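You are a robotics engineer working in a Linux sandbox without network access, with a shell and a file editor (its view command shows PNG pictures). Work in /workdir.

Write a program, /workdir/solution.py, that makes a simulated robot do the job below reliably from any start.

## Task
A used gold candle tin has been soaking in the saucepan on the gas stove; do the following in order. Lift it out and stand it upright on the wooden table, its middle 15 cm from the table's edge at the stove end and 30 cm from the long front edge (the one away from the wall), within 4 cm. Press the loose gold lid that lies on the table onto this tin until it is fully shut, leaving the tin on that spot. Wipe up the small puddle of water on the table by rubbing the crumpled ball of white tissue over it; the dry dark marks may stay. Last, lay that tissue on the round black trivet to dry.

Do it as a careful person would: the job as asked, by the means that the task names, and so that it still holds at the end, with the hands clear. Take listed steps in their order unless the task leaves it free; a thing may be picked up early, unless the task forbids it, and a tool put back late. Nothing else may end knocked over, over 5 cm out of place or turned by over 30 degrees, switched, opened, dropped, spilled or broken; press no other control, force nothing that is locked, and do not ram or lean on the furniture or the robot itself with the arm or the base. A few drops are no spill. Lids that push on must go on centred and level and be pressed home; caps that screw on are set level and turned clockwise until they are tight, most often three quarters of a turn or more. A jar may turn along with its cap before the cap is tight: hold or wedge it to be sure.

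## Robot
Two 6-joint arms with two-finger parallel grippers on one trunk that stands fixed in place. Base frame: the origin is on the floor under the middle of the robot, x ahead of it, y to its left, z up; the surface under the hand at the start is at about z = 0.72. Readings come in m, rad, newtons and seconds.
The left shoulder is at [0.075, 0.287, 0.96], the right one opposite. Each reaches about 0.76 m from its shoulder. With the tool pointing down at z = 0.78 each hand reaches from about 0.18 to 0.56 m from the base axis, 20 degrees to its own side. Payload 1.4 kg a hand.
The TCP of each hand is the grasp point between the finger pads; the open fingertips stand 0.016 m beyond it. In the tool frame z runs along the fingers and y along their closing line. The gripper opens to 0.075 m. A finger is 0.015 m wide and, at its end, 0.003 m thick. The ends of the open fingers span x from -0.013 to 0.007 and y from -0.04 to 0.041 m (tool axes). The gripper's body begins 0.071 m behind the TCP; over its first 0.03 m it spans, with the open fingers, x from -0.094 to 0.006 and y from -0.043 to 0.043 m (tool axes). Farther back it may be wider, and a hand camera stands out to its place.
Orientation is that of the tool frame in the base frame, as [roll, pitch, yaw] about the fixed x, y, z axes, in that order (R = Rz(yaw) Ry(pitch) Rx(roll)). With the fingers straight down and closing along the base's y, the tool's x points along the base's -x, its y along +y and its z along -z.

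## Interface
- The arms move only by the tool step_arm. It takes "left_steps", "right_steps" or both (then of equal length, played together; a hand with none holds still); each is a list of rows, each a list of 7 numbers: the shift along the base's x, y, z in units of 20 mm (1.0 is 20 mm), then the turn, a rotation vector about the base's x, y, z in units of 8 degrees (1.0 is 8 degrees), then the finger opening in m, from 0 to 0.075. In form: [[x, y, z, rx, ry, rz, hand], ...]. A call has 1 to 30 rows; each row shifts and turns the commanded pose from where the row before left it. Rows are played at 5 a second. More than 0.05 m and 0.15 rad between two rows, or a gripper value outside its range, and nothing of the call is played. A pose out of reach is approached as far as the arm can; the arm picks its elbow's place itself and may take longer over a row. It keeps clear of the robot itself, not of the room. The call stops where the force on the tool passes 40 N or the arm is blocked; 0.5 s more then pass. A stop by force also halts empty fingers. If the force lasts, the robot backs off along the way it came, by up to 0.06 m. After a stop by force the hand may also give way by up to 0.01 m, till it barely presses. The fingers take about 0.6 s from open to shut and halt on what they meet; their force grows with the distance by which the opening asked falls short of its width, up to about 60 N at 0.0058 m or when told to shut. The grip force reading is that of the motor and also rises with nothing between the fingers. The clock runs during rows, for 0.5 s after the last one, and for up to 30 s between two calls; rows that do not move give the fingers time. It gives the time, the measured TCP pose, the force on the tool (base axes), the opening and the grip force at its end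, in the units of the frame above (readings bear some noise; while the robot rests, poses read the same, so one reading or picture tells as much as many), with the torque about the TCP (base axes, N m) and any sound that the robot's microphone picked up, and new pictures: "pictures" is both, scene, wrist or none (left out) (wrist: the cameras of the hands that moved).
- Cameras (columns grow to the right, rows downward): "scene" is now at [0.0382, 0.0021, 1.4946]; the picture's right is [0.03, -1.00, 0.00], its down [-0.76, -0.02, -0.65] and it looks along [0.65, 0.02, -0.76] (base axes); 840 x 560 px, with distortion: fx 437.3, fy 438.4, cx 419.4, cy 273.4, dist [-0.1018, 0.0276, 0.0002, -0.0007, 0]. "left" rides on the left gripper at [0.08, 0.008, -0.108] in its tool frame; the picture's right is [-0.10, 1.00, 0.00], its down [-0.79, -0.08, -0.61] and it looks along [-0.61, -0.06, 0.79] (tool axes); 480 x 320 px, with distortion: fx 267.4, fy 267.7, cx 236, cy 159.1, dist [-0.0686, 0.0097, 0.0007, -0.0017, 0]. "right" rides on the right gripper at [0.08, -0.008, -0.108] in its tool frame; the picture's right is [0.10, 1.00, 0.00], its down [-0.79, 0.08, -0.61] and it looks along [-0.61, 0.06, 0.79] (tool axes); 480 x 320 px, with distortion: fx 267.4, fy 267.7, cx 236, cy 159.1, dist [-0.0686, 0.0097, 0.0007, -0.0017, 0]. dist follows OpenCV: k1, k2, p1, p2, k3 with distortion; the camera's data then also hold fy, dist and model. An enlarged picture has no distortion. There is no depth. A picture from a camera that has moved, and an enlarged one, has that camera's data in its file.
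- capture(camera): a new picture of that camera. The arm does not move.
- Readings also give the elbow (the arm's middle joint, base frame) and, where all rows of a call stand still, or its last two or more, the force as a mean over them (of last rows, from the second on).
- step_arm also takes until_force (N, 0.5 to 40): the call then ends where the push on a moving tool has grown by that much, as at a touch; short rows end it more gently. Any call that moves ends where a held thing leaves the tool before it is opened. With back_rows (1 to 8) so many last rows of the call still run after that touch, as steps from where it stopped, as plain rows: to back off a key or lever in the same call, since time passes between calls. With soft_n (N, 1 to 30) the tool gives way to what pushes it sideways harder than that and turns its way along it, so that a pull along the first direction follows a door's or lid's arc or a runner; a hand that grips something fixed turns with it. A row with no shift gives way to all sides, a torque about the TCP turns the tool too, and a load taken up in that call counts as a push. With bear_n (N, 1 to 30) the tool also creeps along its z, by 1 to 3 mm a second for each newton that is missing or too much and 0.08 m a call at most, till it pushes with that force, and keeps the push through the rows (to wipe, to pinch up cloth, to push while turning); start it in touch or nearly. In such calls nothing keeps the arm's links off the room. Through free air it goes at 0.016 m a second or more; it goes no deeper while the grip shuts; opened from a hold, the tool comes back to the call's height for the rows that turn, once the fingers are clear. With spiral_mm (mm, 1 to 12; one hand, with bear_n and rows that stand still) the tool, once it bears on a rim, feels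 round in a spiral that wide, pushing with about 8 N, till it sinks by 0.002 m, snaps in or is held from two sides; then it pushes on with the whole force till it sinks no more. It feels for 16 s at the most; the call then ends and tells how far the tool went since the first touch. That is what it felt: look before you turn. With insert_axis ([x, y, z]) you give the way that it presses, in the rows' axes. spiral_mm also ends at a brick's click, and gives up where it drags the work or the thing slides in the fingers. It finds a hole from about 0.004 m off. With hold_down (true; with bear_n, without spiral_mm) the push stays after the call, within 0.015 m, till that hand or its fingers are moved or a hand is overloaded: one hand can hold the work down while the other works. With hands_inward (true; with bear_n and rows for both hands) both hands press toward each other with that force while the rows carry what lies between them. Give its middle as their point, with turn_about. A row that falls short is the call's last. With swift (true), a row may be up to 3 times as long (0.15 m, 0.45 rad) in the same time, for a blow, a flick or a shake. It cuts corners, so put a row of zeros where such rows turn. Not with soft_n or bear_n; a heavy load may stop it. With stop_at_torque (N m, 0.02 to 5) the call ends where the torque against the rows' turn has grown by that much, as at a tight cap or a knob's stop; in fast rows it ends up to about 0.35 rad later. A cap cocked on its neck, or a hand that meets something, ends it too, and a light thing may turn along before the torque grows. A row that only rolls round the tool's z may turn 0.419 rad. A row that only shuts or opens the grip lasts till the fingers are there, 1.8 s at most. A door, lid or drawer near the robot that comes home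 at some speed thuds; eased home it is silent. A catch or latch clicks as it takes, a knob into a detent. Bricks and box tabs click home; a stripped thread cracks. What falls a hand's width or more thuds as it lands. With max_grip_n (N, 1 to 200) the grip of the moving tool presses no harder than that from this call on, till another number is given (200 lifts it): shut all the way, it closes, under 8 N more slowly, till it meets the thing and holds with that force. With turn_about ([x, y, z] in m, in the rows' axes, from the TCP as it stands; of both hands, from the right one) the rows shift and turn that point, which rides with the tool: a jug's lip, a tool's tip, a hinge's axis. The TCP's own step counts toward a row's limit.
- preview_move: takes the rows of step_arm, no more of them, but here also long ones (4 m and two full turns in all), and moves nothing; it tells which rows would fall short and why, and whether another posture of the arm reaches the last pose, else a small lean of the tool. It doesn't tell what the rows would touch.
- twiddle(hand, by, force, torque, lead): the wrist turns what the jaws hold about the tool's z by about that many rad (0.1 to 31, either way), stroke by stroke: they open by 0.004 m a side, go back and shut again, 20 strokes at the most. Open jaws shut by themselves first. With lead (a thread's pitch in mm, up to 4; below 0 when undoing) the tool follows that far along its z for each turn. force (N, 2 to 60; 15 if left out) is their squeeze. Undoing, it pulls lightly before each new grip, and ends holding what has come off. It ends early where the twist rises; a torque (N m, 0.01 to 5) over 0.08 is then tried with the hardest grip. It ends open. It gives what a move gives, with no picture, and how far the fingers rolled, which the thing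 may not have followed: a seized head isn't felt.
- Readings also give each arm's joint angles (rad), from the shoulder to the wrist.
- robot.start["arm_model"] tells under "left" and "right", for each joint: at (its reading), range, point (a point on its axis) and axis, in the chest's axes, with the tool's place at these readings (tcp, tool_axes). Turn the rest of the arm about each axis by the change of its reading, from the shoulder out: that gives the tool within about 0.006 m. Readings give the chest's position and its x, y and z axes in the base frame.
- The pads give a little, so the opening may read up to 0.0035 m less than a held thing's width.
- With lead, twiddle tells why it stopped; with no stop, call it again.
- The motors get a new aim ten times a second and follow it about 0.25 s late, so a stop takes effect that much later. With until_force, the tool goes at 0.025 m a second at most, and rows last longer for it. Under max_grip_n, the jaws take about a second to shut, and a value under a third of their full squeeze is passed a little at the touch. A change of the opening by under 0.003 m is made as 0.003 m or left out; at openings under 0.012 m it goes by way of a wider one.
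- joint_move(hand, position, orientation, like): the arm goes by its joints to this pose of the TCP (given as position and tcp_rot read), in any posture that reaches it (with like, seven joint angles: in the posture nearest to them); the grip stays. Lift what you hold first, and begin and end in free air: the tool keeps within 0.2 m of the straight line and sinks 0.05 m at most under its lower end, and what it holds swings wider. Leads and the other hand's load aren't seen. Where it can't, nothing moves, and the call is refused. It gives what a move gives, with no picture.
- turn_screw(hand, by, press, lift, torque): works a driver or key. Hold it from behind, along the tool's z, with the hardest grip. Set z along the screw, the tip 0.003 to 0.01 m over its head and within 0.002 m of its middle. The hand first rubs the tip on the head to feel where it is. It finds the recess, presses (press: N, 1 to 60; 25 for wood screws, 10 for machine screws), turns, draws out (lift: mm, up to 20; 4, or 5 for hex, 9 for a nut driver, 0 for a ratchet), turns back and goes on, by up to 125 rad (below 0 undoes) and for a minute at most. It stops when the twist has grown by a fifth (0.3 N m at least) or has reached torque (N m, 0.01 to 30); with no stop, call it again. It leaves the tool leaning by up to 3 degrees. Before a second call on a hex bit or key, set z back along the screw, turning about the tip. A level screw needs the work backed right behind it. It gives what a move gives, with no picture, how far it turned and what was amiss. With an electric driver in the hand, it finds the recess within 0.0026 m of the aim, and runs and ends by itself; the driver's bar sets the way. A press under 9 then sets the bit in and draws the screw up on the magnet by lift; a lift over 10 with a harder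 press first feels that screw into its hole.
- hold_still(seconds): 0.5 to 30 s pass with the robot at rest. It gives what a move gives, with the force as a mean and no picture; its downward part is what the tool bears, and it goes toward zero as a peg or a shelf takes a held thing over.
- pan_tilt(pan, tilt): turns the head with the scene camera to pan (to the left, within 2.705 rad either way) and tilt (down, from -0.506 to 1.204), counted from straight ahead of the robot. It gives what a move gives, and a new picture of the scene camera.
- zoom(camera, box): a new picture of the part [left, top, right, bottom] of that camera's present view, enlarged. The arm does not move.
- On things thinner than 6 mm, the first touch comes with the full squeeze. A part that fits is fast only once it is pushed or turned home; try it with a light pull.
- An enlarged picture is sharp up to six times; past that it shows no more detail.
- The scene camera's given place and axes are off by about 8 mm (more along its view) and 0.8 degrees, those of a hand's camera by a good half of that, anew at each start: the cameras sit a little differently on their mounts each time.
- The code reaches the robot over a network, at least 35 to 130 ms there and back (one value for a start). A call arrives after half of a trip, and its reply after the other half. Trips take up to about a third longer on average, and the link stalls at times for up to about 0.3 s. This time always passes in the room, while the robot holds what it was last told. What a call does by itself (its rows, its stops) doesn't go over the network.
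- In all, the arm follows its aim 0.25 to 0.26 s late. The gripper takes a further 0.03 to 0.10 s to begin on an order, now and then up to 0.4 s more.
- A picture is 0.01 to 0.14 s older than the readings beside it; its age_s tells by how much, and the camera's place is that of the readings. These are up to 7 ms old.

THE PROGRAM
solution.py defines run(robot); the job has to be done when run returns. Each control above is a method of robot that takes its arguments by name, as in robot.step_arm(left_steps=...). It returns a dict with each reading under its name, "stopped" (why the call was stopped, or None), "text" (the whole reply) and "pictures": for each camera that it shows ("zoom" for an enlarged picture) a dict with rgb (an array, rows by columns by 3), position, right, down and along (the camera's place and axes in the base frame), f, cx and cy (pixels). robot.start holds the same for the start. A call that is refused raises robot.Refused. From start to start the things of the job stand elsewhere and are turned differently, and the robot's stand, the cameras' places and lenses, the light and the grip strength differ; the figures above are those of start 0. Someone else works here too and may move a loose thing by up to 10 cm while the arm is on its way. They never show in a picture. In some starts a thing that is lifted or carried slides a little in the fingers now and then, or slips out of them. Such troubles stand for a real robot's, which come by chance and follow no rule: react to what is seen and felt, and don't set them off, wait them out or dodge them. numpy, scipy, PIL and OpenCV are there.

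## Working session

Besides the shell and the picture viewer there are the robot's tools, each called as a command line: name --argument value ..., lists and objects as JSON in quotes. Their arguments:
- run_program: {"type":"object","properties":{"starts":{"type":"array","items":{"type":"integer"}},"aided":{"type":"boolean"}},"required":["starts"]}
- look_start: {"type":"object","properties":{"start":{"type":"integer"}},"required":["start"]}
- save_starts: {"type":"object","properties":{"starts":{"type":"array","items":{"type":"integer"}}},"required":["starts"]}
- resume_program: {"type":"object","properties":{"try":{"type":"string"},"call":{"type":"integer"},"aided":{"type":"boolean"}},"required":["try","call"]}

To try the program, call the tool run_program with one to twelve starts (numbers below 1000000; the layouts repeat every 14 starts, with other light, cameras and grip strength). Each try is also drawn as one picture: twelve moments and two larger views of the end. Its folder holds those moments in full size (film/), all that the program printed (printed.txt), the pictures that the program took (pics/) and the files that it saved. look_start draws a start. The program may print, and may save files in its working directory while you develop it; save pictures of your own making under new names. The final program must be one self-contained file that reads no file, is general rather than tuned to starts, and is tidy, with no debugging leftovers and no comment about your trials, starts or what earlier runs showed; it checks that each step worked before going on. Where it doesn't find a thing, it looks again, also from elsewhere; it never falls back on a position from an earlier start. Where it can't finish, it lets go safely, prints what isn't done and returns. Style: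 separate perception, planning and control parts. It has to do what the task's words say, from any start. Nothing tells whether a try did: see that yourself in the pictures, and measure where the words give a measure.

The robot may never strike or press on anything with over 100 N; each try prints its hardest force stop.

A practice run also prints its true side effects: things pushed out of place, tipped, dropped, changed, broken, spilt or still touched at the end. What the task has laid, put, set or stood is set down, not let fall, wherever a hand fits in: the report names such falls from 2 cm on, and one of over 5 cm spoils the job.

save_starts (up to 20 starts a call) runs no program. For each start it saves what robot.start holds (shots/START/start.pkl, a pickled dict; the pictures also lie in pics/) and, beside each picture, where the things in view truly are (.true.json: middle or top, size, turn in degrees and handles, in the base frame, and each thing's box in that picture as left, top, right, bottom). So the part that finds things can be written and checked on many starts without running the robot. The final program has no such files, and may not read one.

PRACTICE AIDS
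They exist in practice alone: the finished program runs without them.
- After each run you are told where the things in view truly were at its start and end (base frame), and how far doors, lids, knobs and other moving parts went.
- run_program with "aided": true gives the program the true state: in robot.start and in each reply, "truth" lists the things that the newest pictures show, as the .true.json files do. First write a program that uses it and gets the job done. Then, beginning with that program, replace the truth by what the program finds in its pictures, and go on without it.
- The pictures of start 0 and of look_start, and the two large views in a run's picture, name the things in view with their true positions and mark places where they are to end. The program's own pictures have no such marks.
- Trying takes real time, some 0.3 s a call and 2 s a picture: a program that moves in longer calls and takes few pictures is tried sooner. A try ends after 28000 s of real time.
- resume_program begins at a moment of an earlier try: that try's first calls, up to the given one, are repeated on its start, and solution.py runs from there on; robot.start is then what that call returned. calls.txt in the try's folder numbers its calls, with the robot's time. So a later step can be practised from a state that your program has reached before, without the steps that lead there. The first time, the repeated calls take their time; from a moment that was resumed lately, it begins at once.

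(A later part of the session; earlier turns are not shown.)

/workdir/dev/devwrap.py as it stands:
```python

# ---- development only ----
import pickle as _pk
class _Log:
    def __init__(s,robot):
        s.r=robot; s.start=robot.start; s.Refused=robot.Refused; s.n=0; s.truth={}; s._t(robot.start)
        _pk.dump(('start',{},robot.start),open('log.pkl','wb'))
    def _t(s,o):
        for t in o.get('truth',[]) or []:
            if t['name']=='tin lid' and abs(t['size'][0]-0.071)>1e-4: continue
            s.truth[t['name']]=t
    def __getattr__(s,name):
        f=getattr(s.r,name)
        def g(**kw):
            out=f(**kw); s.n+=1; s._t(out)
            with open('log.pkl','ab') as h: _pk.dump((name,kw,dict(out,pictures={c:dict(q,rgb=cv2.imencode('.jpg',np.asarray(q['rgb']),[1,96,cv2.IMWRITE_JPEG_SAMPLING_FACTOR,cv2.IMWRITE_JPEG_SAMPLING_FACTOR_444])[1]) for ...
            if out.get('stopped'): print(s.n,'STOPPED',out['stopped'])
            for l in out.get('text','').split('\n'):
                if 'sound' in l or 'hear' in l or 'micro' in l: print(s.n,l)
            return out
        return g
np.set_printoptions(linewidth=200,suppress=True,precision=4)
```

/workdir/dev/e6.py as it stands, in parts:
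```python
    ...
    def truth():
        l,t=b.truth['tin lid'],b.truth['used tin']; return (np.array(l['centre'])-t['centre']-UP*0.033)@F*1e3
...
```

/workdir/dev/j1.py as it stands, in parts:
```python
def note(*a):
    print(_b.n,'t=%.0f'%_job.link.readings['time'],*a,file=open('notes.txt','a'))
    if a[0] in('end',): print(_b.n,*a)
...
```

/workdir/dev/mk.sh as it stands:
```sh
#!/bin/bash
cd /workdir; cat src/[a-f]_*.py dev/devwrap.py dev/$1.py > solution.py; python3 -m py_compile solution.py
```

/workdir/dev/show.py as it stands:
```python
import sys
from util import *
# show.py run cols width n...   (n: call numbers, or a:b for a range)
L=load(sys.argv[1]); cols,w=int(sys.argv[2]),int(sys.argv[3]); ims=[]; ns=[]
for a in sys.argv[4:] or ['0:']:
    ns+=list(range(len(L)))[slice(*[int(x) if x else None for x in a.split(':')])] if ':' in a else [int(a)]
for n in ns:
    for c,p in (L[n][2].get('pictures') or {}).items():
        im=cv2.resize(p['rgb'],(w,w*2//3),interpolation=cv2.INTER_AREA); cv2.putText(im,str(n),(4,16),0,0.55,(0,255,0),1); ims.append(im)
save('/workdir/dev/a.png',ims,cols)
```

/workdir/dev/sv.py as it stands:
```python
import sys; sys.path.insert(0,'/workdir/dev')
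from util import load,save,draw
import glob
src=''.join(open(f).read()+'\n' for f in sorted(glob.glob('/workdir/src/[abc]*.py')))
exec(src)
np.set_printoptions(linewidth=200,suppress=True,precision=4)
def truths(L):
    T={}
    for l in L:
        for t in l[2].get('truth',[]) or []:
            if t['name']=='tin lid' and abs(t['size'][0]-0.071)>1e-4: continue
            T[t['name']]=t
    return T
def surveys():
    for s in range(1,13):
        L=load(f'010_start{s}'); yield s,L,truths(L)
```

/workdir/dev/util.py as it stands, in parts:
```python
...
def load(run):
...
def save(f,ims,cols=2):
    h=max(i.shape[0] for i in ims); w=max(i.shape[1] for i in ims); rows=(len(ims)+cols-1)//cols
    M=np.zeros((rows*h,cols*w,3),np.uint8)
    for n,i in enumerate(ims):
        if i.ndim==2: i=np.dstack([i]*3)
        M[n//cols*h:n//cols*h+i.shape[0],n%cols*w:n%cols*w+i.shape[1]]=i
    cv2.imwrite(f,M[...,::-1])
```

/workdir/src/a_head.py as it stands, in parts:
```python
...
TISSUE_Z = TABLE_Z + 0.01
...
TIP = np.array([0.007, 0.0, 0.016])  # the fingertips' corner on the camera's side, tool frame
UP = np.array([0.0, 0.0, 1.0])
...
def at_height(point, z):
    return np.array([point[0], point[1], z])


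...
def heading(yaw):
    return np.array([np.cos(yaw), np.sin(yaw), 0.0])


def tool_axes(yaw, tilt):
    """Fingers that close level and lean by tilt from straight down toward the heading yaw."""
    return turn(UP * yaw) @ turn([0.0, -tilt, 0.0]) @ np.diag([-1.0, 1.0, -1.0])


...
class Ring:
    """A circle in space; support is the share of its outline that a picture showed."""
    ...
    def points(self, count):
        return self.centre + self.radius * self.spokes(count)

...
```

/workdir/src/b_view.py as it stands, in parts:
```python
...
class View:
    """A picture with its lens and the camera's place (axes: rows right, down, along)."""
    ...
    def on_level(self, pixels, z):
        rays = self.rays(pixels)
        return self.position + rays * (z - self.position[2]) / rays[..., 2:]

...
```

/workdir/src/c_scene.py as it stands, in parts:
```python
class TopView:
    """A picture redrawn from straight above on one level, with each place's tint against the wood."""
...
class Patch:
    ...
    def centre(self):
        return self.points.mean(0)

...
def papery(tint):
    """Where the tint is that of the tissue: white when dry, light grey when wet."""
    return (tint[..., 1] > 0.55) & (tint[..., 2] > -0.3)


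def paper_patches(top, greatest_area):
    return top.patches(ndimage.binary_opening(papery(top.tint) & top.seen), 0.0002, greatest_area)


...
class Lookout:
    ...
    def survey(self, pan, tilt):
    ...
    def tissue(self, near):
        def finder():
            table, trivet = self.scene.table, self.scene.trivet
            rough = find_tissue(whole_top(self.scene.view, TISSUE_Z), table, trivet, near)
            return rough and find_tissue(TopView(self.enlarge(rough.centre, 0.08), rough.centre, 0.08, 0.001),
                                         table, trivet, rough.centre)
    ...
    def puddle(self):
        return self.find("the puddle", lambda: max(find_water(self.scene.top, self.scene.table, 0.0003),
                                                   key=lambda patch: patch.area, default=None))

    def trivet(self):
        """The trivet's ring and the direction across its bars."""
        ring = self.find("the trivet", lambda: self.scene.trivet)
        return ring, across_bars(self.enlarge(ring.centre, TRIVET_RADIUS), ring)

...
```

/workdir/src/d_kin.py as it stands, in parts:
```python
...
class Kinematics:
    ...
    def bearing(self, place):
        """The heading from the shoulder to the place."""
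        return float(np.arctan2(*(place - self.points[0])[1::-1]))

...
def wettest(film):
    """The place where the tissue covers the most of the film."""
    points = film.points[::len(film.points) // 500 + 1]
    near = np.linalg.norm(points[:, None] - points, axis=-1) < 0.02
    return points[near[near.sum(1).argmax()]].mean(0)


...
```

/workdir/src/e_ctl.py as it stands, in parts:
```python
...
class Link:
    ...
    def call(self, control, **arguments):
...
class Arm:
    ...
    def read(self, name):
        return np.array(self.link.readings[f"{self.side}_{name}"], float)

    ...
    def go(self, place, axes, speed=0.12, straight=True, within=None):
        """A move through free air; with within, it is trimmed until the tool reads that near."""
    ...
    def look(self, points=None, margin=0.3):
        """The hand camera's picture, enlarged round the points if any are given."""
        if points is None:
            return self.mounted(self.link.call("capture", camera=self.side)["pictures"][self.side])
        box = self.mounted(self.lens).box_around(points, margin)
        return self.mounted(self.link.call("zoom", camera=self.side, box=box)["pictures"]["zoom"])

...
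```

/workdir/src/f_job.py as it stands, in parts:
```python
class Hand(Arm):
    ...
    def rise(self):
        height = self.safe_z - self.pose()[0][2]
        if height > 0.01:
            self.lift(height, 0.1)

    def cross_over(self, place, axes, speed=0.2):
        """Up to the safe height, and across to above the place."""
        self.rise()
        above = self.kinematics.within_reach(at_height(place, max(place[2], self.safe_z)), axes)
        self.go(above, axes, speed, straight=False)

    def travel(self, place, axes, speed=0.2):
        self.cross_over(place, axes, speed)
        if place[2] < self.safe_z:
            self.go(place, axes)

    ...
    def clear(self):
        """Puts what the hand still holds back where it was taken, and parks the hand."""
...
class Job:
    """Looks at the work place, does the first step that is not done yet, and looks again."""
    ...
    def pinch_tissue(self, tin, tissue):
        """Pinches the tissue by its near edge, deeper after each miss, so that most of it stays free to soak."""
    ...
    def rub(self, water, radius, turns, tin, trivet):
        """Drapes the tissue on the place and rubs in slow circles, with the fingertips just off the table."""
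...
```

```bash
cd /workdir/dev && cat util.py wet.py; cat > t6.py <<'EOF'
from util import *
exec(''.join(open('/workdir/src/'+f).read() for f in ['a_head.py','b_view.py','c_scene.py']))
ims=[]
for r in ['028_start37','028_start36','028_start40','028_start29']:
    L=load(r)
    n=[int(l.split()[0]) for l in open(f'../runs/{r}/notes.txt') if ' tissue [' in l][-1]
    p=L[n][2]['pictures']['zoom']; v=View(p)
    c=v.on_level(v.size/2,TISSUE_Z)
    top=TopView(v,c,0.08,0.001)
    ims.append(cv2.resize(p['rgb'],(480,320)))
    m=papery(top.tint)&top.seen
    ims.append(cv2.resize(np.dstack([m*255,np.clip(top.tint[...,2]*128+128,0,255),np.clip(top.tint[...,1]*200,0,255)]).astype(np.uint8)[::-1,::-1],(480,320)))
    for q in paper_patches(top,0.007):
        ij=np.rint((q.points-top.points[0,0])[:,:2]/top.pitch).astype(int)
        print(r,q.centre.round(3),round(q.area*1e4,1),np.median(top.tint[ij[:,0],ij[:,1]],0).round(2),round(q.alone,2))
save('a.png',ims,2)
EOF
python3 t6.py
```

```text
import pickle, numpy as np, cv2, sys
sys.path.insert(0,'/workdir/dev')
from base import *
def load(run):
    L=[]
    with open(f'/workdir/runs/{run}/log.pkl','rb') as h:
        while True:
            try: L.append(pickle.load(h))
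            except EOFError: break
    for l in L:
        for q in (l[2].get('pictures') or {}).values():
            if q['rgb'].ndim<3: q['rgb']=cv2.imdecode(q['rgb'],1)
    return L
def circ(c,r,n=90,R=np.eye(3)):
    t=np.linspace(0,2*np.pi,n,endpoint=False)
    return np.array(c)+np.c_[r*np.cos(t),r*np.sin(t),0*t]@R.T
def draw(im,uv,col=(0,255,0),k=1,rad=1):
    for u,v in uv:
        if abs(u)<5000 and abs(v)<5000: cv2.circle(im,(int(round(((u+.5)*k-.5)*16)),int(round(((v+.5)*k-.5)*16))),rad*16,col,-1,cv2.LINE_AA,4)
def save(f,ims,cols=2):
    h=max(i.shape[0] for i in ims); w=max(i.shape[1] for i in ims); rows=(len(ims)+cols-1)//cols
    M=np.zeros((rows*h,cols*w,3),np.uint8)
    for n,i in enumerate(ims):
        if i.ndim==2: i=np.dstack([i]*3)
        M[n//cols*h:n//cols*h+i.shape[0],n%cols*w:n%cols*w+i.shape[1]]=i
    cv2.imwrite(f,M[...,::-1])
from sv import *
def wetpic(pic,tag,c=(0.416,-0.228),half=0.07,size=360):
    v=View(pic); pitch=2*half/size; t=TopView(v,np.array([c[0],c[1],0.72]),half,pitch)
    px=v.project(t.points).astype(np.float32); m=cv2.remap(v.rgb,px[...,0],px[...,1],cv2.INTER_LINEAR)
    im=np.clip((m-np.median(m,(0,1)))*3+128,0,255).astype(np.uint8)[::-1,::-1].copy()
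    a=((t.tint[...,1]>0.18)&(t.tint[...,1]<0.5)&t.seen).sum()*pitch**2*1e4
    cv2.putText(im,f'{tag} {a:.1f}',(4,16),0,0.55,(255,255,0),1); return im
def wetpics(items,cols=4,**k):
    save('a.png',[wetpic(load(r)[n][2]['pictures']['zoom'],f'{r[:3]}:{n}',**k) for r,n in items],cols)
028_start37 [ 0.542 -0.354  0.73 ] 9.6 [ 0.29  0.75 -0.07] 0.73
028_start36 [ 0.531 -0.434  0.73 ] 2.0 [ 0.3   0.8  -0.13] 0.91
028_start36 [ 0.548 -0.35   0.73 ] 4.4 [ 0.3   0.81 -0.13] 0.74
028_start36 [ 0.552 -0.329  0.73 ] 5.0 [ 0.3   0.8  -0.12] 0.71
028_start40 [ 0.504 -0.423  0.73 ] 4.1 [ 0.33  0.83 -0.24] 0.15
028_start40 [ 0.501 -0.401  0.73 ] 3.6 [ 0.32  0.83 -0.21] 0.1
028_start40 [ 0.548 -0.375  0.73 ] 23.7 [0.35 0.89 0.54] 0.1
028_start40 [ 0.514 -0.348  0.73 ] 5.5 [ 0.33  0.84 -0.22] 0.16
028_start40 [ 0.505 -0.33   0.73 ] 3.9 [ 0.34  0.85 -0.23] 0.38
028_start40 [ 0.493 -0.311  0.73 ] 3.6 [ 0.31  0.81 -0.22] 0.62
028_start40 [ 0.534 -0.43   0.73 ] 5.1 [ 0.32  0.79 -0.23] 0.19
028_start40 [ 0.559 -0.44   0.73 ] 4.3 [ 0.32  0.82 -0.23] 0.3
028_start40 [ 0.606 -0.432  0.73 ] 3.4 [ 0.34  0.86 -0.21] 0.44
```

View /workdir/dev/a.png

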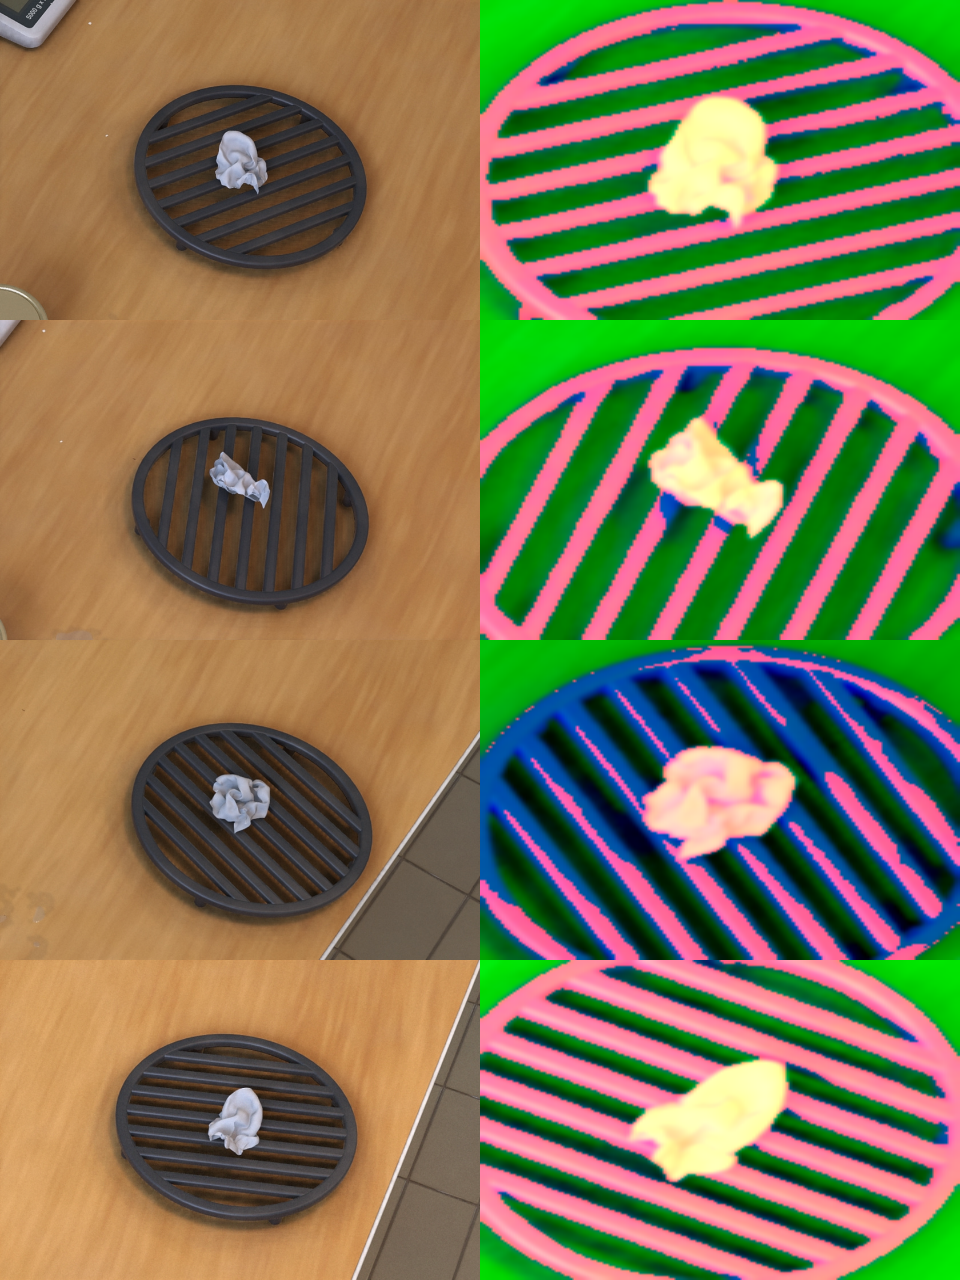

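```bash
cd /workdir/dev && sed -i 's/top=TopView(v,c,0.08,0.001)/top=TopView(v,c,0.16,0.001)/' t6.py && python3 t6.py; cat > t7.py <<'EOF'
from wet import *
ims=[]
for r in sys.argv[2:]:
    L=load(r); ns=[int(l.split()[0]) for l in open(f'../runs/{r}/notes.txt') if ' film ' in l]
    ns=[ns[min(int(k),len(ns)-1)] for k in sys.argv[1].split(',')]
    for n in ns:
        im=L[n][2]['pictures']['zoom']['rgb']; h,w=im.shape[:2]
        ims.append(cv2.resize(im[h//2-190:h//2+110,w//2-170:w//2+170],(476,420),interpolation=cv2.INTER_CUBIC))
save('a.png',ims,len(ns))
EOF
python3 t7.py 0,2,8 028_start29 028_start36 028_start40; grep -h film ../runs/028_start{29,36,40}/notes.txt | awk '{printf "%s ", $4} END {print ""}'
```

```text
028_start37 [ 0.608 -0.309  0.73 ] 18.6 [0.31 0.86 0.31] 0.06
028_start37 [ 0.76  -0.164  0.73 ] 5.1 [0.28 0.79 0.29] 1.0
028_start36 [ 0.6   -0.359  0.73 ] 12.8 [0.32 0.87 0.2 ] 0.0
028_start40 [ 0.487 -0.468  0.73 ] 6.3 [0.23 0.66 0.21] 0.43
028_start40 [ 0.558 -0.375  0.73 ] 18.3 [0.32 0.88 0.16] 0.0
028_start29 [ 0.499 -0.474  0.73 ] 7.1 [0.24 0.66 0.26] 0.52
028_start29 [ 0.582 -0.386  0.73 ] 17.8 [0.31 0.87 0.21] 0.0
14.9 15.0 15.5 15.9 17.2 17.3 19.3 21.4 22.1 17.7 19.3 17.5 15.9 16.5 16.3 17.1 16.7 18.0 15.3 16.9 13.8 16.0 19.5 19.9 14.6 15.9 17.2 
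```

View /workdir/dev/a.png

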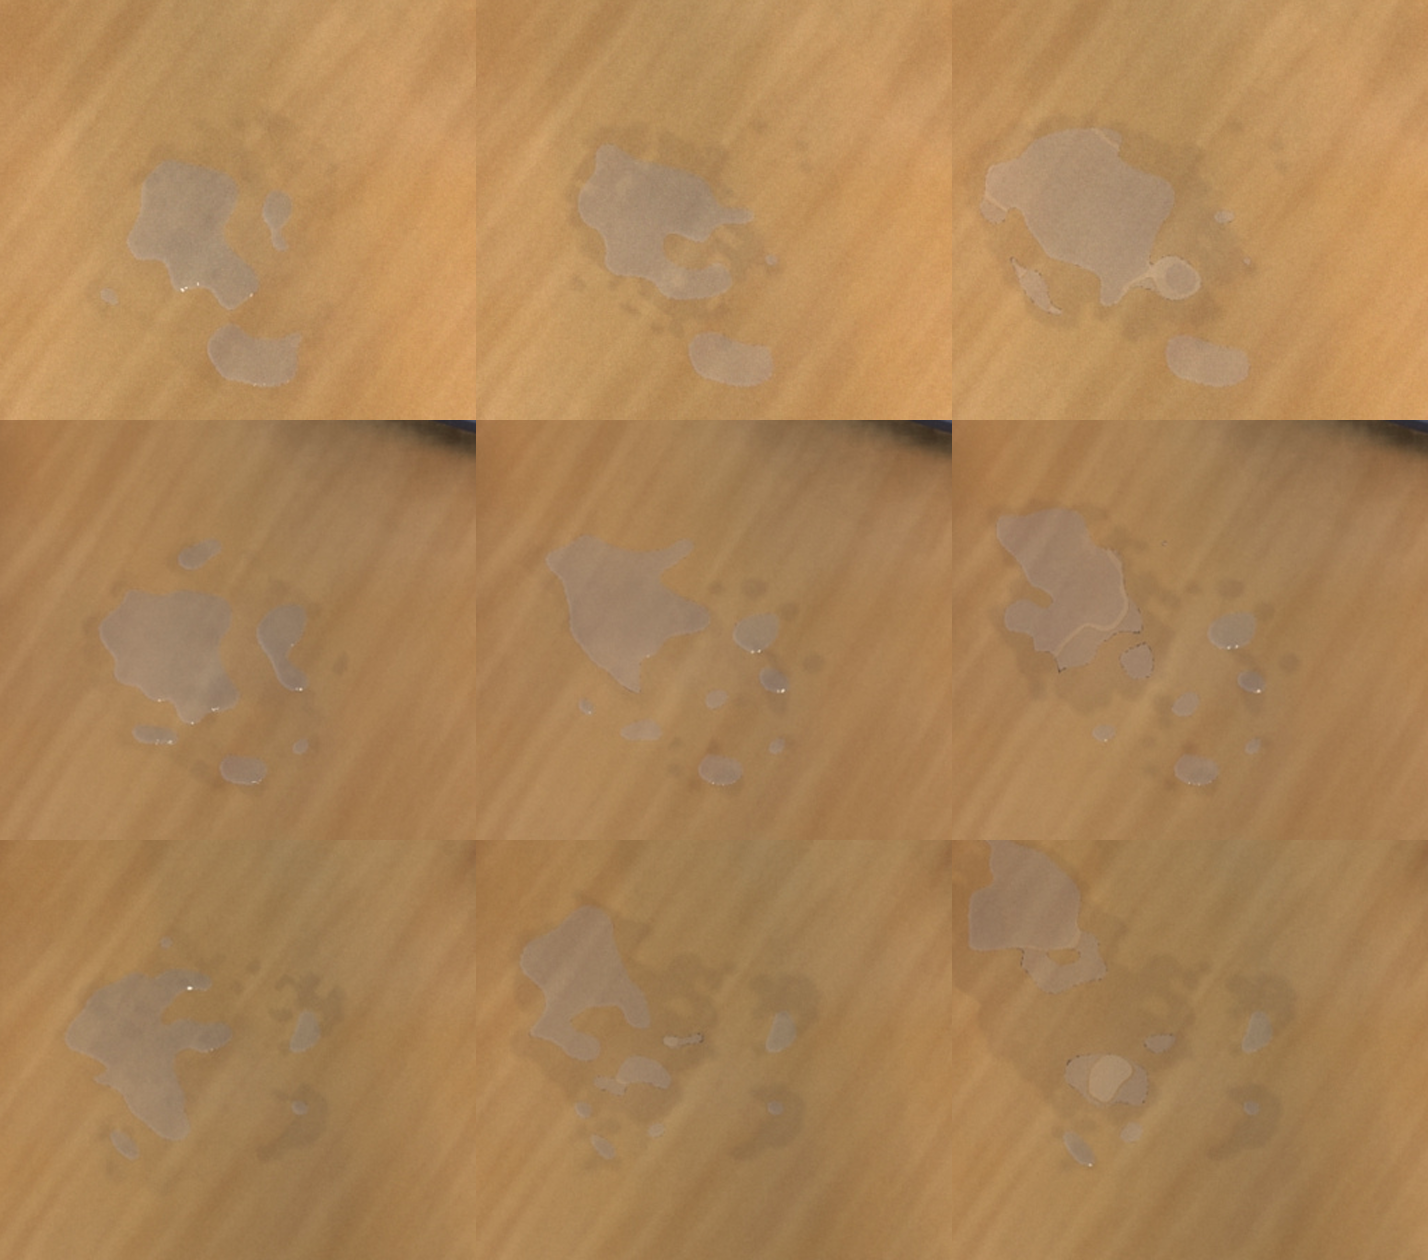

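```bash
cd /workdir && sed -i 's/rough.centre, 0.08, 0.001),/rough.centre, 0.16, 0.001),/' src/c_scene.py && grep -n "0.16, 0.001" src/c_scene.py; cat dev/j3.py; echo ------; cat dev/j4.py; python3 - <<'EOF'
import pickle,numpy as np
st=pickle.load(open('shots/0/start.pkl','rb'))
print(np.round(st['arm_model']['left']['range'],2)); print(st.keys())
import json,glob
for f in glob.glob('shots/0/pics/*scene*.true.json'):
    d=json.load(open(f)); print(d.keys())
    for t in d['things']: print(t)
EOF
```

```text
310:            return rough and find_tissue(TopView(self.enlarge(rough.centre, 0.08), rough.centre, 0.16, 0.001),
exec(open('/workdir/dev/j1.py').read())
import os
def run(robot):
    global _b,_job
    _b=_Log(robot); job=_job=Job(_b); start=int(os.getcwd().split('start')[-1])
    hand=job.right; job.left.clear(); hand.clear(); lo=job.lookout; lo.survey(*lo.HEAD_POSES[0]); r=np.radians
    tissue=lo.tissue(lo.scene.table.spot); water=lo.puddle(); trivet,across=lo.trivet()
    hand.offset=at_height(np.array(_b.truth['crumpled tissue']['centre'])-tissue.centre,-0.006)
    tin=Ring(lo.scene.table.spot+0.056*UP,UP,0.036)
    job.pinch_tissue(tin,tissue,trivet,-0.85)
    yaw=hand.kinematics.bearing(water.centre); H=heading(yaw); S=heading(yaw+np.pi/2); W=water.centre+hand.offset
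    def film(tag):
        hand.rise(); hand.go(at_height(water.centre + 0.15 * heading(yaw - 1.25), hand.safe_z), hand.pose()[1]); f=lo.film(water.centre,0.09); note('film',tag,round(f.area*1e4,1)); tissue_truth(hand); return f
    def peek(): tissue_truth(hand); note('     rel', ((np.array(_b.truth['crumpled tissue']['centre'])-W)*1e3).round())
    axes=tool_axes(yaw,r(10)); T=axes@TIP
    hand.cross_over(W-0.05*H-T,axes,0.15); peek()
    hand.go(W-0.045*H-T+0.04*UP,axes,0.08); hand.go(W-0.04*H-T+0.008*UP,axes,0.03); hand.touch_down(0.03); z=hand.pose()[0][2]+0.002; peek()
    def spiral(P,r0,r1,n,v):
        hand.trace([at_height(P-T+(r0+(r1-r0)*a/(2*n*np.pi))*heading(a),z) for a in np.arange(0,2*n*np.pi,np.pi/6)],axes,v); peek()
    if start==32:
        spiral(W-0.037*H,0.004,0.012,5,0.01); spiral(W-0.03*H,0.012,0.02,2,0.015)
    else:
        spiral(W-0.037*H,0.005,0.012,3,0.03); spiral(W-0.03*H,0.012,0.022,4,0.06)
    for k in range(4):
        f=film(k)
        if k==3 or f.area<0.3e-4: break
        pts=f.points[::10]; d=np.linalg.norm(pts[:,None]-pts,axis=-1)<0.02; P=pts[d[d.sum(1).argmax()]].mean(0)+hand.offset; note('  aim',((P-W)*1e3).round())
        hand.cross_over(P-T,axes); hand.go(at_height(P+0.01*H-T,z+0.055),axes); hand.go(at_height(P-0.03*H-T,z+0.003),axes,0.04); peek()
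        spiral(P-0.03*H,0.004,0.014,3,0.015)
------
exec(open('/workdir/dev/j1.py').read())
import os
def run(robot):
    global _b,_job
    _b=_Log(robot); job=_job=Job(_b); start=int(os.getcwd().split('start')[-1])
    hand=job.right; job.left.clear(); hand.clear(); lo=job.lookout; lo.survey(*lo.HEAD_POSES[0]); r=np.radians
    tissue=lo.tissue(lo.scene.table.spot); water=job.puddle=lo.puddle(); trivet,across=lo.trivet()
    hand.offset=at_height(np.array(_b.truth['crumpled tissue']['centre'])-tissue.centre,-0.006)
    tin=Ring(lo.scene.table.spot+0.056*UP,UP,0.036)
    job.pinch_tissue(tin,tissue)
    yaw=hand.kinematics.bearing(water.centre); H=heading(yaw); D=lo.scene.table.spot+[0.02,0,0]; tin=Ring(np.array([0.6,0.1,0.77]),UP,0.03)
    def film(P,tag):
        hand.cross_over(water.centre + 0.16 * heading(yaw - 1.2), tool_axes(yaw,r(12))); f=lo.film(P,tin); note('film',tag,round(f.area*1e4,1)); return f
    def colour():
        p,a=hand.pose(); hand.look(Ring(p-0.03*UP,UP,0.04).points(8)); lo.enlarge(p-0.03*UP,0.05)
    if start==32:
        P=lo.scene.pan.rim.centre+hand.offset+[0.015,-0.055,0]; ax=tool_axes(hand.kinematics.bearing(P),r(36))
        P=at_height(lo.scene.pan.rim.centre+hand.offset,0.93)+0.058*heading(hand.kinematics.bearing(P)+r(90))-0.03*heading(hand.kinematics.bearing(P))
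        hand.go(np.array([0.45,-0.15,0.95]),tool_axes(0.3,r(36)),straight=False); hand.go(hand.kinematics.within_reach(P,ax),ax,straight=False); colour()
        for z in (0.83,0.81,0.795):
            hand.go(at_height(P,z),ax,0.04); job.link.call('hold_still',seconds=6); colour()
        hand.lift(0.135); colour(); job.link.call('hold_still',seconds=5); colour()
        hand.go(at_height(D,0.93),tool_axes(0.3,r(25)),straight=False)
    else:
        job.rub(water.centre,0.017,7,tin,trivet); f=film(water.centre,'W')
        job.rub(wettest(f),0.015,3,tin,trivet); f=film(water.centre,'W')
    job.rub(D,0.03,2,tin,trivet); film(D,'D'); colour()
    if start==32:
        job.rub(water.centre,0.015,3,tin,trivet); f=film(water.centre,'W')
    else:
        job.rub(wettest(f),0.015,3,tin,trivet); f=film(water.centre,'W')
    job.trivet=trivet; job.lay_tissue(); hand.clear(); lo.trivet()
[[-2.58  3.02]
 [-1.54  2.06]
 [ 0.    0.  ]
 [ 0.03  3.05]
 [-1.54  1.54]
 [ 0.03  3.11]
 [-2.06  2.06]]
dict_keys(['stopped', 'text', 'time', 'left_position', 'left_tcp_rot', 'left_ft_force', 'left_moment', 'left_finger_gap', 'left_grip_force', 'left_joint angles', 'left_elbow', 'right_position', 'right_tcp_rot', 'right_ft_force', 'right_moment', 'right_finger_gap', 'right_grip_force', 'right_joint angles', 'right_elbow', 'chest position', 'chest axes', 'head pan, tilt', 'pictures', 'arm_model'])
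dict_keys(['time_s', 'things'])
{'name': 'used tin', 'centre': [0.389, 0.233, 0.775], 'size': [0.068, 0.068, 0.054], 'yaw': -45.0, 'tilt': 0, 'foot_top_z': [0.748, 0.802], 'box': [274, 356, 317, 403]}
{'name': 'table middle', 'top': [0.601, -0.177, 0.72], 'size': [0.48, 0.17], 'yaw': -45.0}
{'name': 'crumpled tissue', 'centre': [0.658, -0.157, 0.729], 'corners': [[0.699, -0.158, 0.72], [0.646, -0.12, 0.727], [0.613, -0.15, 0.726], [0.665, -0.19, 0.724]], 'top_z': 0.74, 'own_corners': [[0.613, -0.15, 0.726], [0.663, -0.19, 0.72], [0.699, -0.158, 0.72], [0.656, -0.124, 0.721]], 'lies_open': 0.61, 'box': [482, 272, 511, 289]}
{'name': 'trivet', 'top': [0.556, -0.457, 0.738], 'size': [0.122, 0.122], 'yaw': -122.0}
{'name': 'saucepan', 'centre': [0.431, 0.176, 0.785], 'size': [0.336, 0.189, 0.087], 'yaw': -57.0, 'tilt': 0, 'foot_top_z': [0.742, 0.829], 'handles': [[0.485, 0.094, 0.815]], 'box': [232, 317, 337, 429]}
{'name': 'tin lid', 'centre': [0.58, -0.042, 0.726], 'size': [0.071, 0.071, 0.012], 'yaw': -45.0, 'tilt': 0, 'foot_top_z': [0.72, 0.732], 'box': [430, 299, 463, 329]}
{'name': 'gas knob', 'centre': [0.272, 0.213, 0.644], 'handles': [[0.267, 0.212, 0.644]], 'moves': 'turns', 'axis': [0.97, 0.22, 0.0], 'pivot': [0.299, 0.219, 0.644], 'now': -0.0, 'shut_open': [0.0, -120.0], 'box': [301, 455, 321, 479]}
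```

```bash
cd /workdir && cat > dev/j5.py <<'EOF'
exec(open('/workdir/dev/j1.py').read())
import os
def run(robot):
    global _b,_job
    _b=_Log(robot); job=_job=Job(_b); start=int(os.getcwd().split('start')[-1])
    hand=job.right; job.left.clear(); hand.clear(); lo=job.lookout; lo.survey(*lo.HEAD_POSES[0]); r=np.radians
    water=job.puddle=lo.puddle(); eye=job.left; W=water.centre
    yaw=eye.kinematics.bearing(W)
    for back,h in ((0.14,0.045),(0.14,0.032),(0.04,0.032)):
        (eye.travel if h>0.04 else eye.go)(W-back*heading(yaw)+h*UP,tool_axes(yaw,r(52)))
        v=eye.look(); note('cam',v.position,W); eye.look(Ring(W,UP,0.04).points(8),0.2)
    eye.rise()
EOF
dev/mk.sh j5
```

```text
(no output)
```

run_program --starts '[32]' --aided true

```text
start 32: the program ran to its end; ended at 26 s after 15 calls; force stops 0; side effects: none; picture: runs/030_start32/film.png
truly, at the start (base frame, m): used tin middle [0.389, 0.233, 0.775], turned -45.0 degrees; table middle top [0.601, -0.177, 0.72], turned -45.0 degrees; crumpled tissue middle [0.658, -0.157, 0.729], its own corners [[0.613, -0.15, 0.726], [0.663, -0.19, 0.72], [0.699, -0.158, 0.72], [0.656, -0.124, 0.721]], 61% lying open; trivet top [0.6, -0.442, 0.738], turned -18.0 degrees; saucepan middle [0.431, 0.176, 0.785], turned -57.0 degrees; gas knob middle [0.272, 0.213, 0.644], turned to -0.0 degrees (shut 0.0, open -120.0); tin lid middle [0.58, -0.042, 0.726], turned -45.0 degrees
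truly, at the end (base frame, m): table middle top [0.601, -0.177, 0.72], turned -45.0 degrees; crumpled tissue middle [0.658, -0.157, 0.729], its own corners [[0.613, -0.15, 0.726], [0.663, -0.19, 0.72], [0.699, -0.158, 0.72], [0.656, -0.124, 0.721]], 61% lying open; trivet top [0.6, -0.442, 0.738], turned -18.0 degrees; lighter middle [0.69, -0.062, 0.726], turned -15.0 degrees; trivet middle [0.6, -0.442, 0.729], turned -18.0 degrees; tin lid middle [0.701, 0.035, 0.751], turned -43.0 degrees; saucepan middle [0.431, 0.176, 0.785], turned -57.0 degrees; candle tin middle [0.701, 0.035, 0.738], turned -43.0 degrees; tin lid middle [0.704, 0.103, 0.769], turned -51.0 degrees; wooden stick middle [0.783, -0.025, 0.765], turned -103.0 degrees; plastic bowl middle [0.78, -0.033, 0.742], turned -45.0 degrees; bottle cap middle [0.754, 0.054, 0.772], turned -60.0 degrees
truly, parts that move: gas knob turns from 0 (shut) to -120 (open) degrees: -0 at the start, -0 to -0 on the way, -0 at the end
```

```bash
cd /workdir/dev && cat ../runs/030_start32/notes.txt; python3 show.py 030_start32 2 800 7:
```

```text
7 t=20 cam [0.2651 0.0075 0.7698] [ 0.4099 -0.2259  0.72  ]
10 t=21 cam [0.2648 0.0072 0.7561] [ 0.4099 -0.2259  0.72  ]
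13 t=23 cam [ 0.32   -0.0746  0.7578] [ 0.4099 -0.2259  0.72  ]
```

View /workdir/dev/a.png

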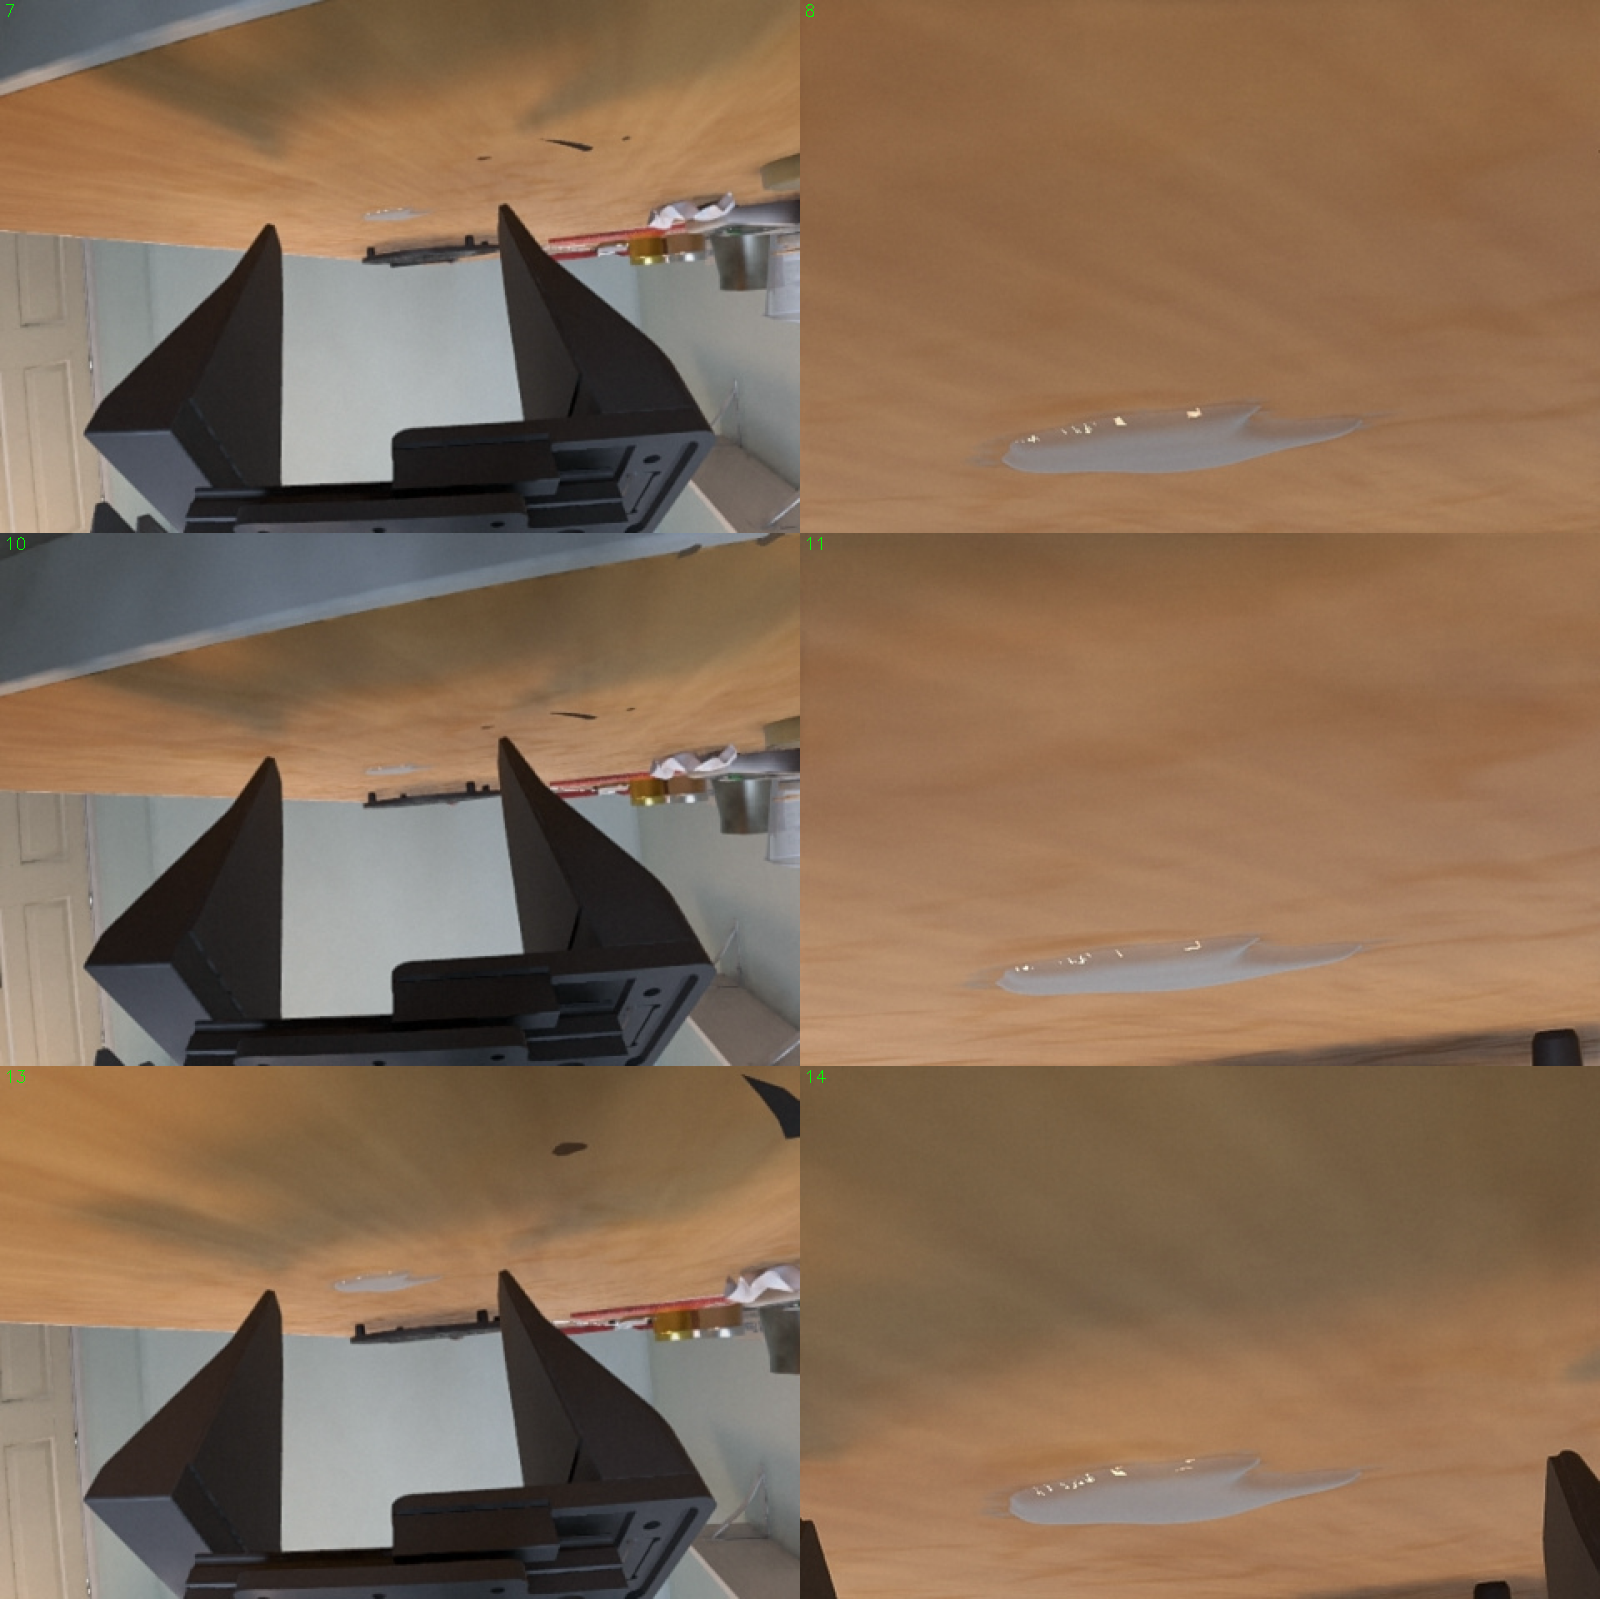

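```bash
cd /workdir && cat > dev/j5.py <<'EOF'
exec(open('/workdir/dev/j1.py').read())
import os
def run(robot):
    global _b,_job
    _b=_Log(robot); job=_job=Job(_b); start=int(os.getcwd().split('start')[-1])
    hand=job.right; job.left.clear(); hand.clear(); lo=job.lookout; lo.survey(*lo.HEAD_POSES[0]); r=np.radians
    tissue=lo.tissue(lo.scene.table.spot); water=job.puddle=lo.puddle(); trivet,across=lo.trivet(); eye=job.left; W=water.centre
    hand.offset=at_height(np.array(_b.truth['crumpled tissue']['centre'])-tissue.centre,-0.006)
    tin=Ring(np.array([0.6,0.1,0.77]),UP,0.03)
    ey=eye.kinematics.bearing(W); yaw=hand.kinematics.bearing(W); H=heading(yaw); S=heading(yaw+np.pi/2)
    eye.travel(W-0.2*heading(ey)+0.04*UP,tool_axes(ey,r(52))); eye.go(W-0.2*heading(ey)+0.028*UP,tool_axes(ey,r(52)))
    def peek(tag):
        eye.look(Ring(W+0.01*UP,UP,0.05).points(8),0.2); note('peek',tag)
    peek('start')
    job.pinch_tissue(tin,tissue)
    def film(tag):
        hand.cross_over(W + 0.16 * heading(yaw - 1.2), tool_axes(yaw,r(12))); f=lo.film(W,tin); note('film',tag,round(f.area*1e4,1)); peek(tag); return f
    axes=tool_axes(yaw,r(12))
    if start==32:
        P=W-0.03*H+hand.offset-axes@TIP
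        hand.travel(P+0.06*UP+0.035*H,axes); peek('hang'); hand.go(P+0.008*UP,axes,0.04); peek('down')
        for k in range(5):
            job.link.call('hold_still',seconds=6); peek(f'still{k}')
        f=film('soaked')
        job.rub(wettest(f),0.012,3,tin,trivet); peek('rubbed'); f=film('rub1')
    else:
        job.rub(W,0.017,7,tin,trivet); peek('rubbed'); f=film('rub0')
        for k in (1,2):
            job.rub(wettest(f),0.015,3,tin,trivet); peek('rubbed'); f=film(f'rub{k}')
EOF
dev/mk.sh j5
```

```text
(no output)
```

run_program --starts '[32,18]' --aided true

```text
start 32: the program ran to its end; ended at 126 s after 65 calls; force stops 0; side effects: tissue wad is still touched; picture: runs/031_start32/film.png
truly, at the start (base frame, m): used tin middle [0.389, 0.233, 0.775], turned -45.0 degrees; table middle top [0.601, -0.177, 0.72], turned -45.0 degrees; crumpled tissue middle [0.658, -0.157, 0.729], its own corners [[0.613, -0.15, 0.726], [0.663, -0.19, 0.72], [0.699, -0.158, 0.72], [0.656, -0.124, 0.721]], 61% lying open; trivet top [0.6, -0.442, 0.738], turned -18.0 degrees; saucepan middle [0.431, 0.176, 0.785], turned -57.0 degrees; gas knob middle [0.272, 0.213, 0.644], turned to -0.0 degrees (shut 0.0, open -120.0); tin lid middle [0.58, -0.042, 0.726], turned -45.0 degrees
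truly, at the end (base frame, m): used tin middle [0.389, 0.233, 0.775], turned -45.0 degrees; table middle top [0.601, -0.177, 0.72], turned -45.0 degrees; crumpled tissue middle [0.515, -0.357, 0.799], its own corners [[0.506, -0.357, 0.84], [0.496, -0.356, 0.778], [0.523, -0.357, 0.767], [0.527, -0.336, 0.799]], 17% lying open; trivet top [0.6, -0.442, 0.738], turned -18.0 degrees; trivet middle [0.6, -0.442, 0.729], turned -18.0 degrees; tin lid middle [0.58, -0.042, 0.726], turned -45.0 degrees; gas knob middle [0.272, 0.213, 0.644], turned to -0.0 degrees (shut 0.0, open -120.0); saucepan middle [0.431, 0.176, 0.785], turned -57.0 degrees; lighter middle [0.69, -0.062, 0.726], turned -15.0 degrees; scale power button middle [0.842, -0.195, 0.744], slid to -0.0 (shut 0.0, open 0.001); pen cap middle [0.623, 0.198, 0.724], turned -108.0 degrees; candle tin middle [0.701, 0.035, 0.738], turned -43.0 degrees; tin lid middle [0.701, 0.035, 0.751], turned -43.0 degrees; scale light button middle [0.869, -0.216, 0.744], slid to -0.0 (shut 0.0, open 0.001); candle tin middle [0.704, 0.103, 0.747], turned -51.0 degrees; thermometer power button middle [0.793, -0.651, 0.738], slid to -0.0 (shut 0.0, open 0.001)
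truly, parts that move: gas knob turns from 0 (shut) to -120 (open) degrees: -0 at the start, -0 to -0 on the way, -0 at the end; scale power button slides from 0 (shut) to 1 (open) mm: -0 at the start, -0 to -0 on the way, -0 at the end; lighter button slides from 0 (shut) to 4 (open) mm: -0 at the start, -0 to -0 on the way, -0 at the end; scale light button slides from 0 (shut) to 1 (open) mm: -0 at the start, -0 to -0 on the way, -0 at the end; thermometer power button slides from 0 (shut) to 1 (open) mm: -0 at the start, -0 to -0 on the way, -0 at the end

start 18: the program ran to its end; ended at 157 s after 78 calls; force stops 0; side effects: tissue wad is still touched; picture: runs/031_start18/film.png
truly, at the start (base frame, m): used tin middle [0.389, 0.234, 0.775], turned -45.0 degrees; table middle top [0.601, -0.177, 0.72], turned -45.0 degrees; crumpled tissue middle [0.658, -0.156, 0.729], its own corners [[0.613, -0.15, 0.726], [0.663, -0.19, 0.72], [0.699, -0.158, 0.72], [0.656, -0.124, 0.721]], 61% lying open; trivet top [0.601, -0.442, 0.738], turned -17.0 degrees; saucepan middle [0.431, 0.176, 0.785], turned -57.0 degrees; gas knob middle [0.272, 0.213, 0.644], turned to -0.0 degrees (shut 0.0, open -120.0); tin lid middle [0.58, -0.042, 0.726], turned -45.0 degrees; pen cap middle [0.623, 0.198, 0.724], turned -108.0 degrees; bottle cap middle [0.691, 0.158, 0.772], turned -37.0 degrees; tin lid middle [0.677, 0.226, 0.769], turned -47.0 degrees; tin lid middle [0.704, 0.104, 0.769], turned -51.0 degrees; fineliner pen middle [0.66, 0.188, 0.724], turned -108.0 degrees; oil bottle middle [0.691, 0.158, 0.749], turned -37.0 degrees; candle tin middle [0.677, 0.226, 0.747], turned -47.0 degrees; tin lid middle [0.701, 0.036, 0.751],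 turned -43.0 degrees; bottle cap middle [0.716, 0.165, 0.772], turned 75.0 degrees
truly, at the end (base frame, m): used tin middle [0.389, 0.234, 0.775], turned -45.0 degrees; table middle top [0.601, -0.177, 0.72], turned -45.0 degrees; crumpled tissue middle [0.518, -0.338, 0.8], its own corners [[0.509, -0.339, 0.843], [0.503, -0.342, 0.791], [0.52, -0.339, 0.771], [0.519, -0.323, 0.803]], 15% lying open; trivet top [0.601, -0.442, 0.738], turned -17.0 degrees; trivet middle [0.601, -0.442, 0.729], turned -17.0 degrees; gas knob middle [0.272, 0.213, 0.644], turned to -0.0 degrees (shut 0.0, open -120.0); saucepan middle [0.431, 0.176, 0.785], turned -57.0 degrees; tin lid middle [0.58, -0.042, 0.726], turned -45.0 degrees; lighter middle [0.69, -0.062, 0.726], turned -15.0 degrees; scale power button middle [0.842, -0.195, 0.744], slid to -0.0 (shut 0.0, open 0.001); scale tare button middle [0.855, -0.205, 0.744], slid to -0.0 (shut 0.0, open 0.001); pen cap middle [0.623, 0.198, 0.724], turned -108.0 degrees; scale light button middle [0.869, -0.216, 0.744], slid to -0.0 (shut 0.0, open 0.001); candle tin middle [0.701, 0.036, 0.738], turned -43.0 degrees; tin lid middle [0.701, 0.036, 0.751], turned -43.0 degrees; candle tin middle [0.704, 0.104, 0.747], turned -51.0 degrees
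truly, parts that move: gas knob turns from 0 (shut) to -120 (open) degrees: -0 at the start, -0 to -0 on the way, -0 at the end; scale power button slides from 0 (shut) to 1 (open) mm: -0 at the start, -0 to -0 on the way, -0 at the end; scale tare button slides from 0 (shut) to 1 (open) mm: -0 at the start, -0 to -0 on the way, -0 at the end; lighter button slides from 0 (shut) to 4 (open) mm: -0 at the start, -0 to -0 on the way, -0 at the end; scale light button slides from 0 (shut) to 1 (open) mm: -0 at the start, -0 to -0 on the way, -0 at the end
```

```bash
cd /workdir/dev; cat > pk.py <<'EOF'
from util import *
# pk.py cols y0 y1 runs...
cols,y0,y1=int(sys.argv[1]),float(sys.argv[2]),float(sys.argv[3]); ims=[]
for r in sys.argv[4:]:
    r,_,sel=r.partition('/')
    L=load(r)
    for l in open(f'../runs/{r}/notes.txt'):
        if ' peek ' in l and (not sel or any(s in l.split()[3] for s in sel.split(','))):
            n=int(l.split()[0]); im=L[n][2]['pictures']['zoom']['rgb'][::-1,::-1]; h,w=im.shape[:2]
            W=1600//cols; im=cv2.resize(im[int(y0*h):int(y1*h)],None,fx=W/w,fy=W/w,interpolation=cv2.INTER_CUBIC)
            cv2.putText(im,r[-2:]+' '+' '.join(l.split()[1:]),(4,18),0,0.6,(0,255,0),1); ims.append(im)
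save('a.png',ims,cols)
EOF
python3 pk.py 2 0.05 0.6 031_start32; grep film ../runs/031_*/notes.txt
```

```text
../runs/031_start18/notes.txt:49 t=106 film rub0 11.5
../runs/031_start18/notes.txt:63 t=131 film rub1 15.2
../runs/031_start18/notes.txt:77 t=157 film rub2 16.2
../runs/031_start32/notes.txt:46 t=96 film soaked 16.8
../runs/031_start32/notes.txt:64 t=126 film rub1 16.8
```

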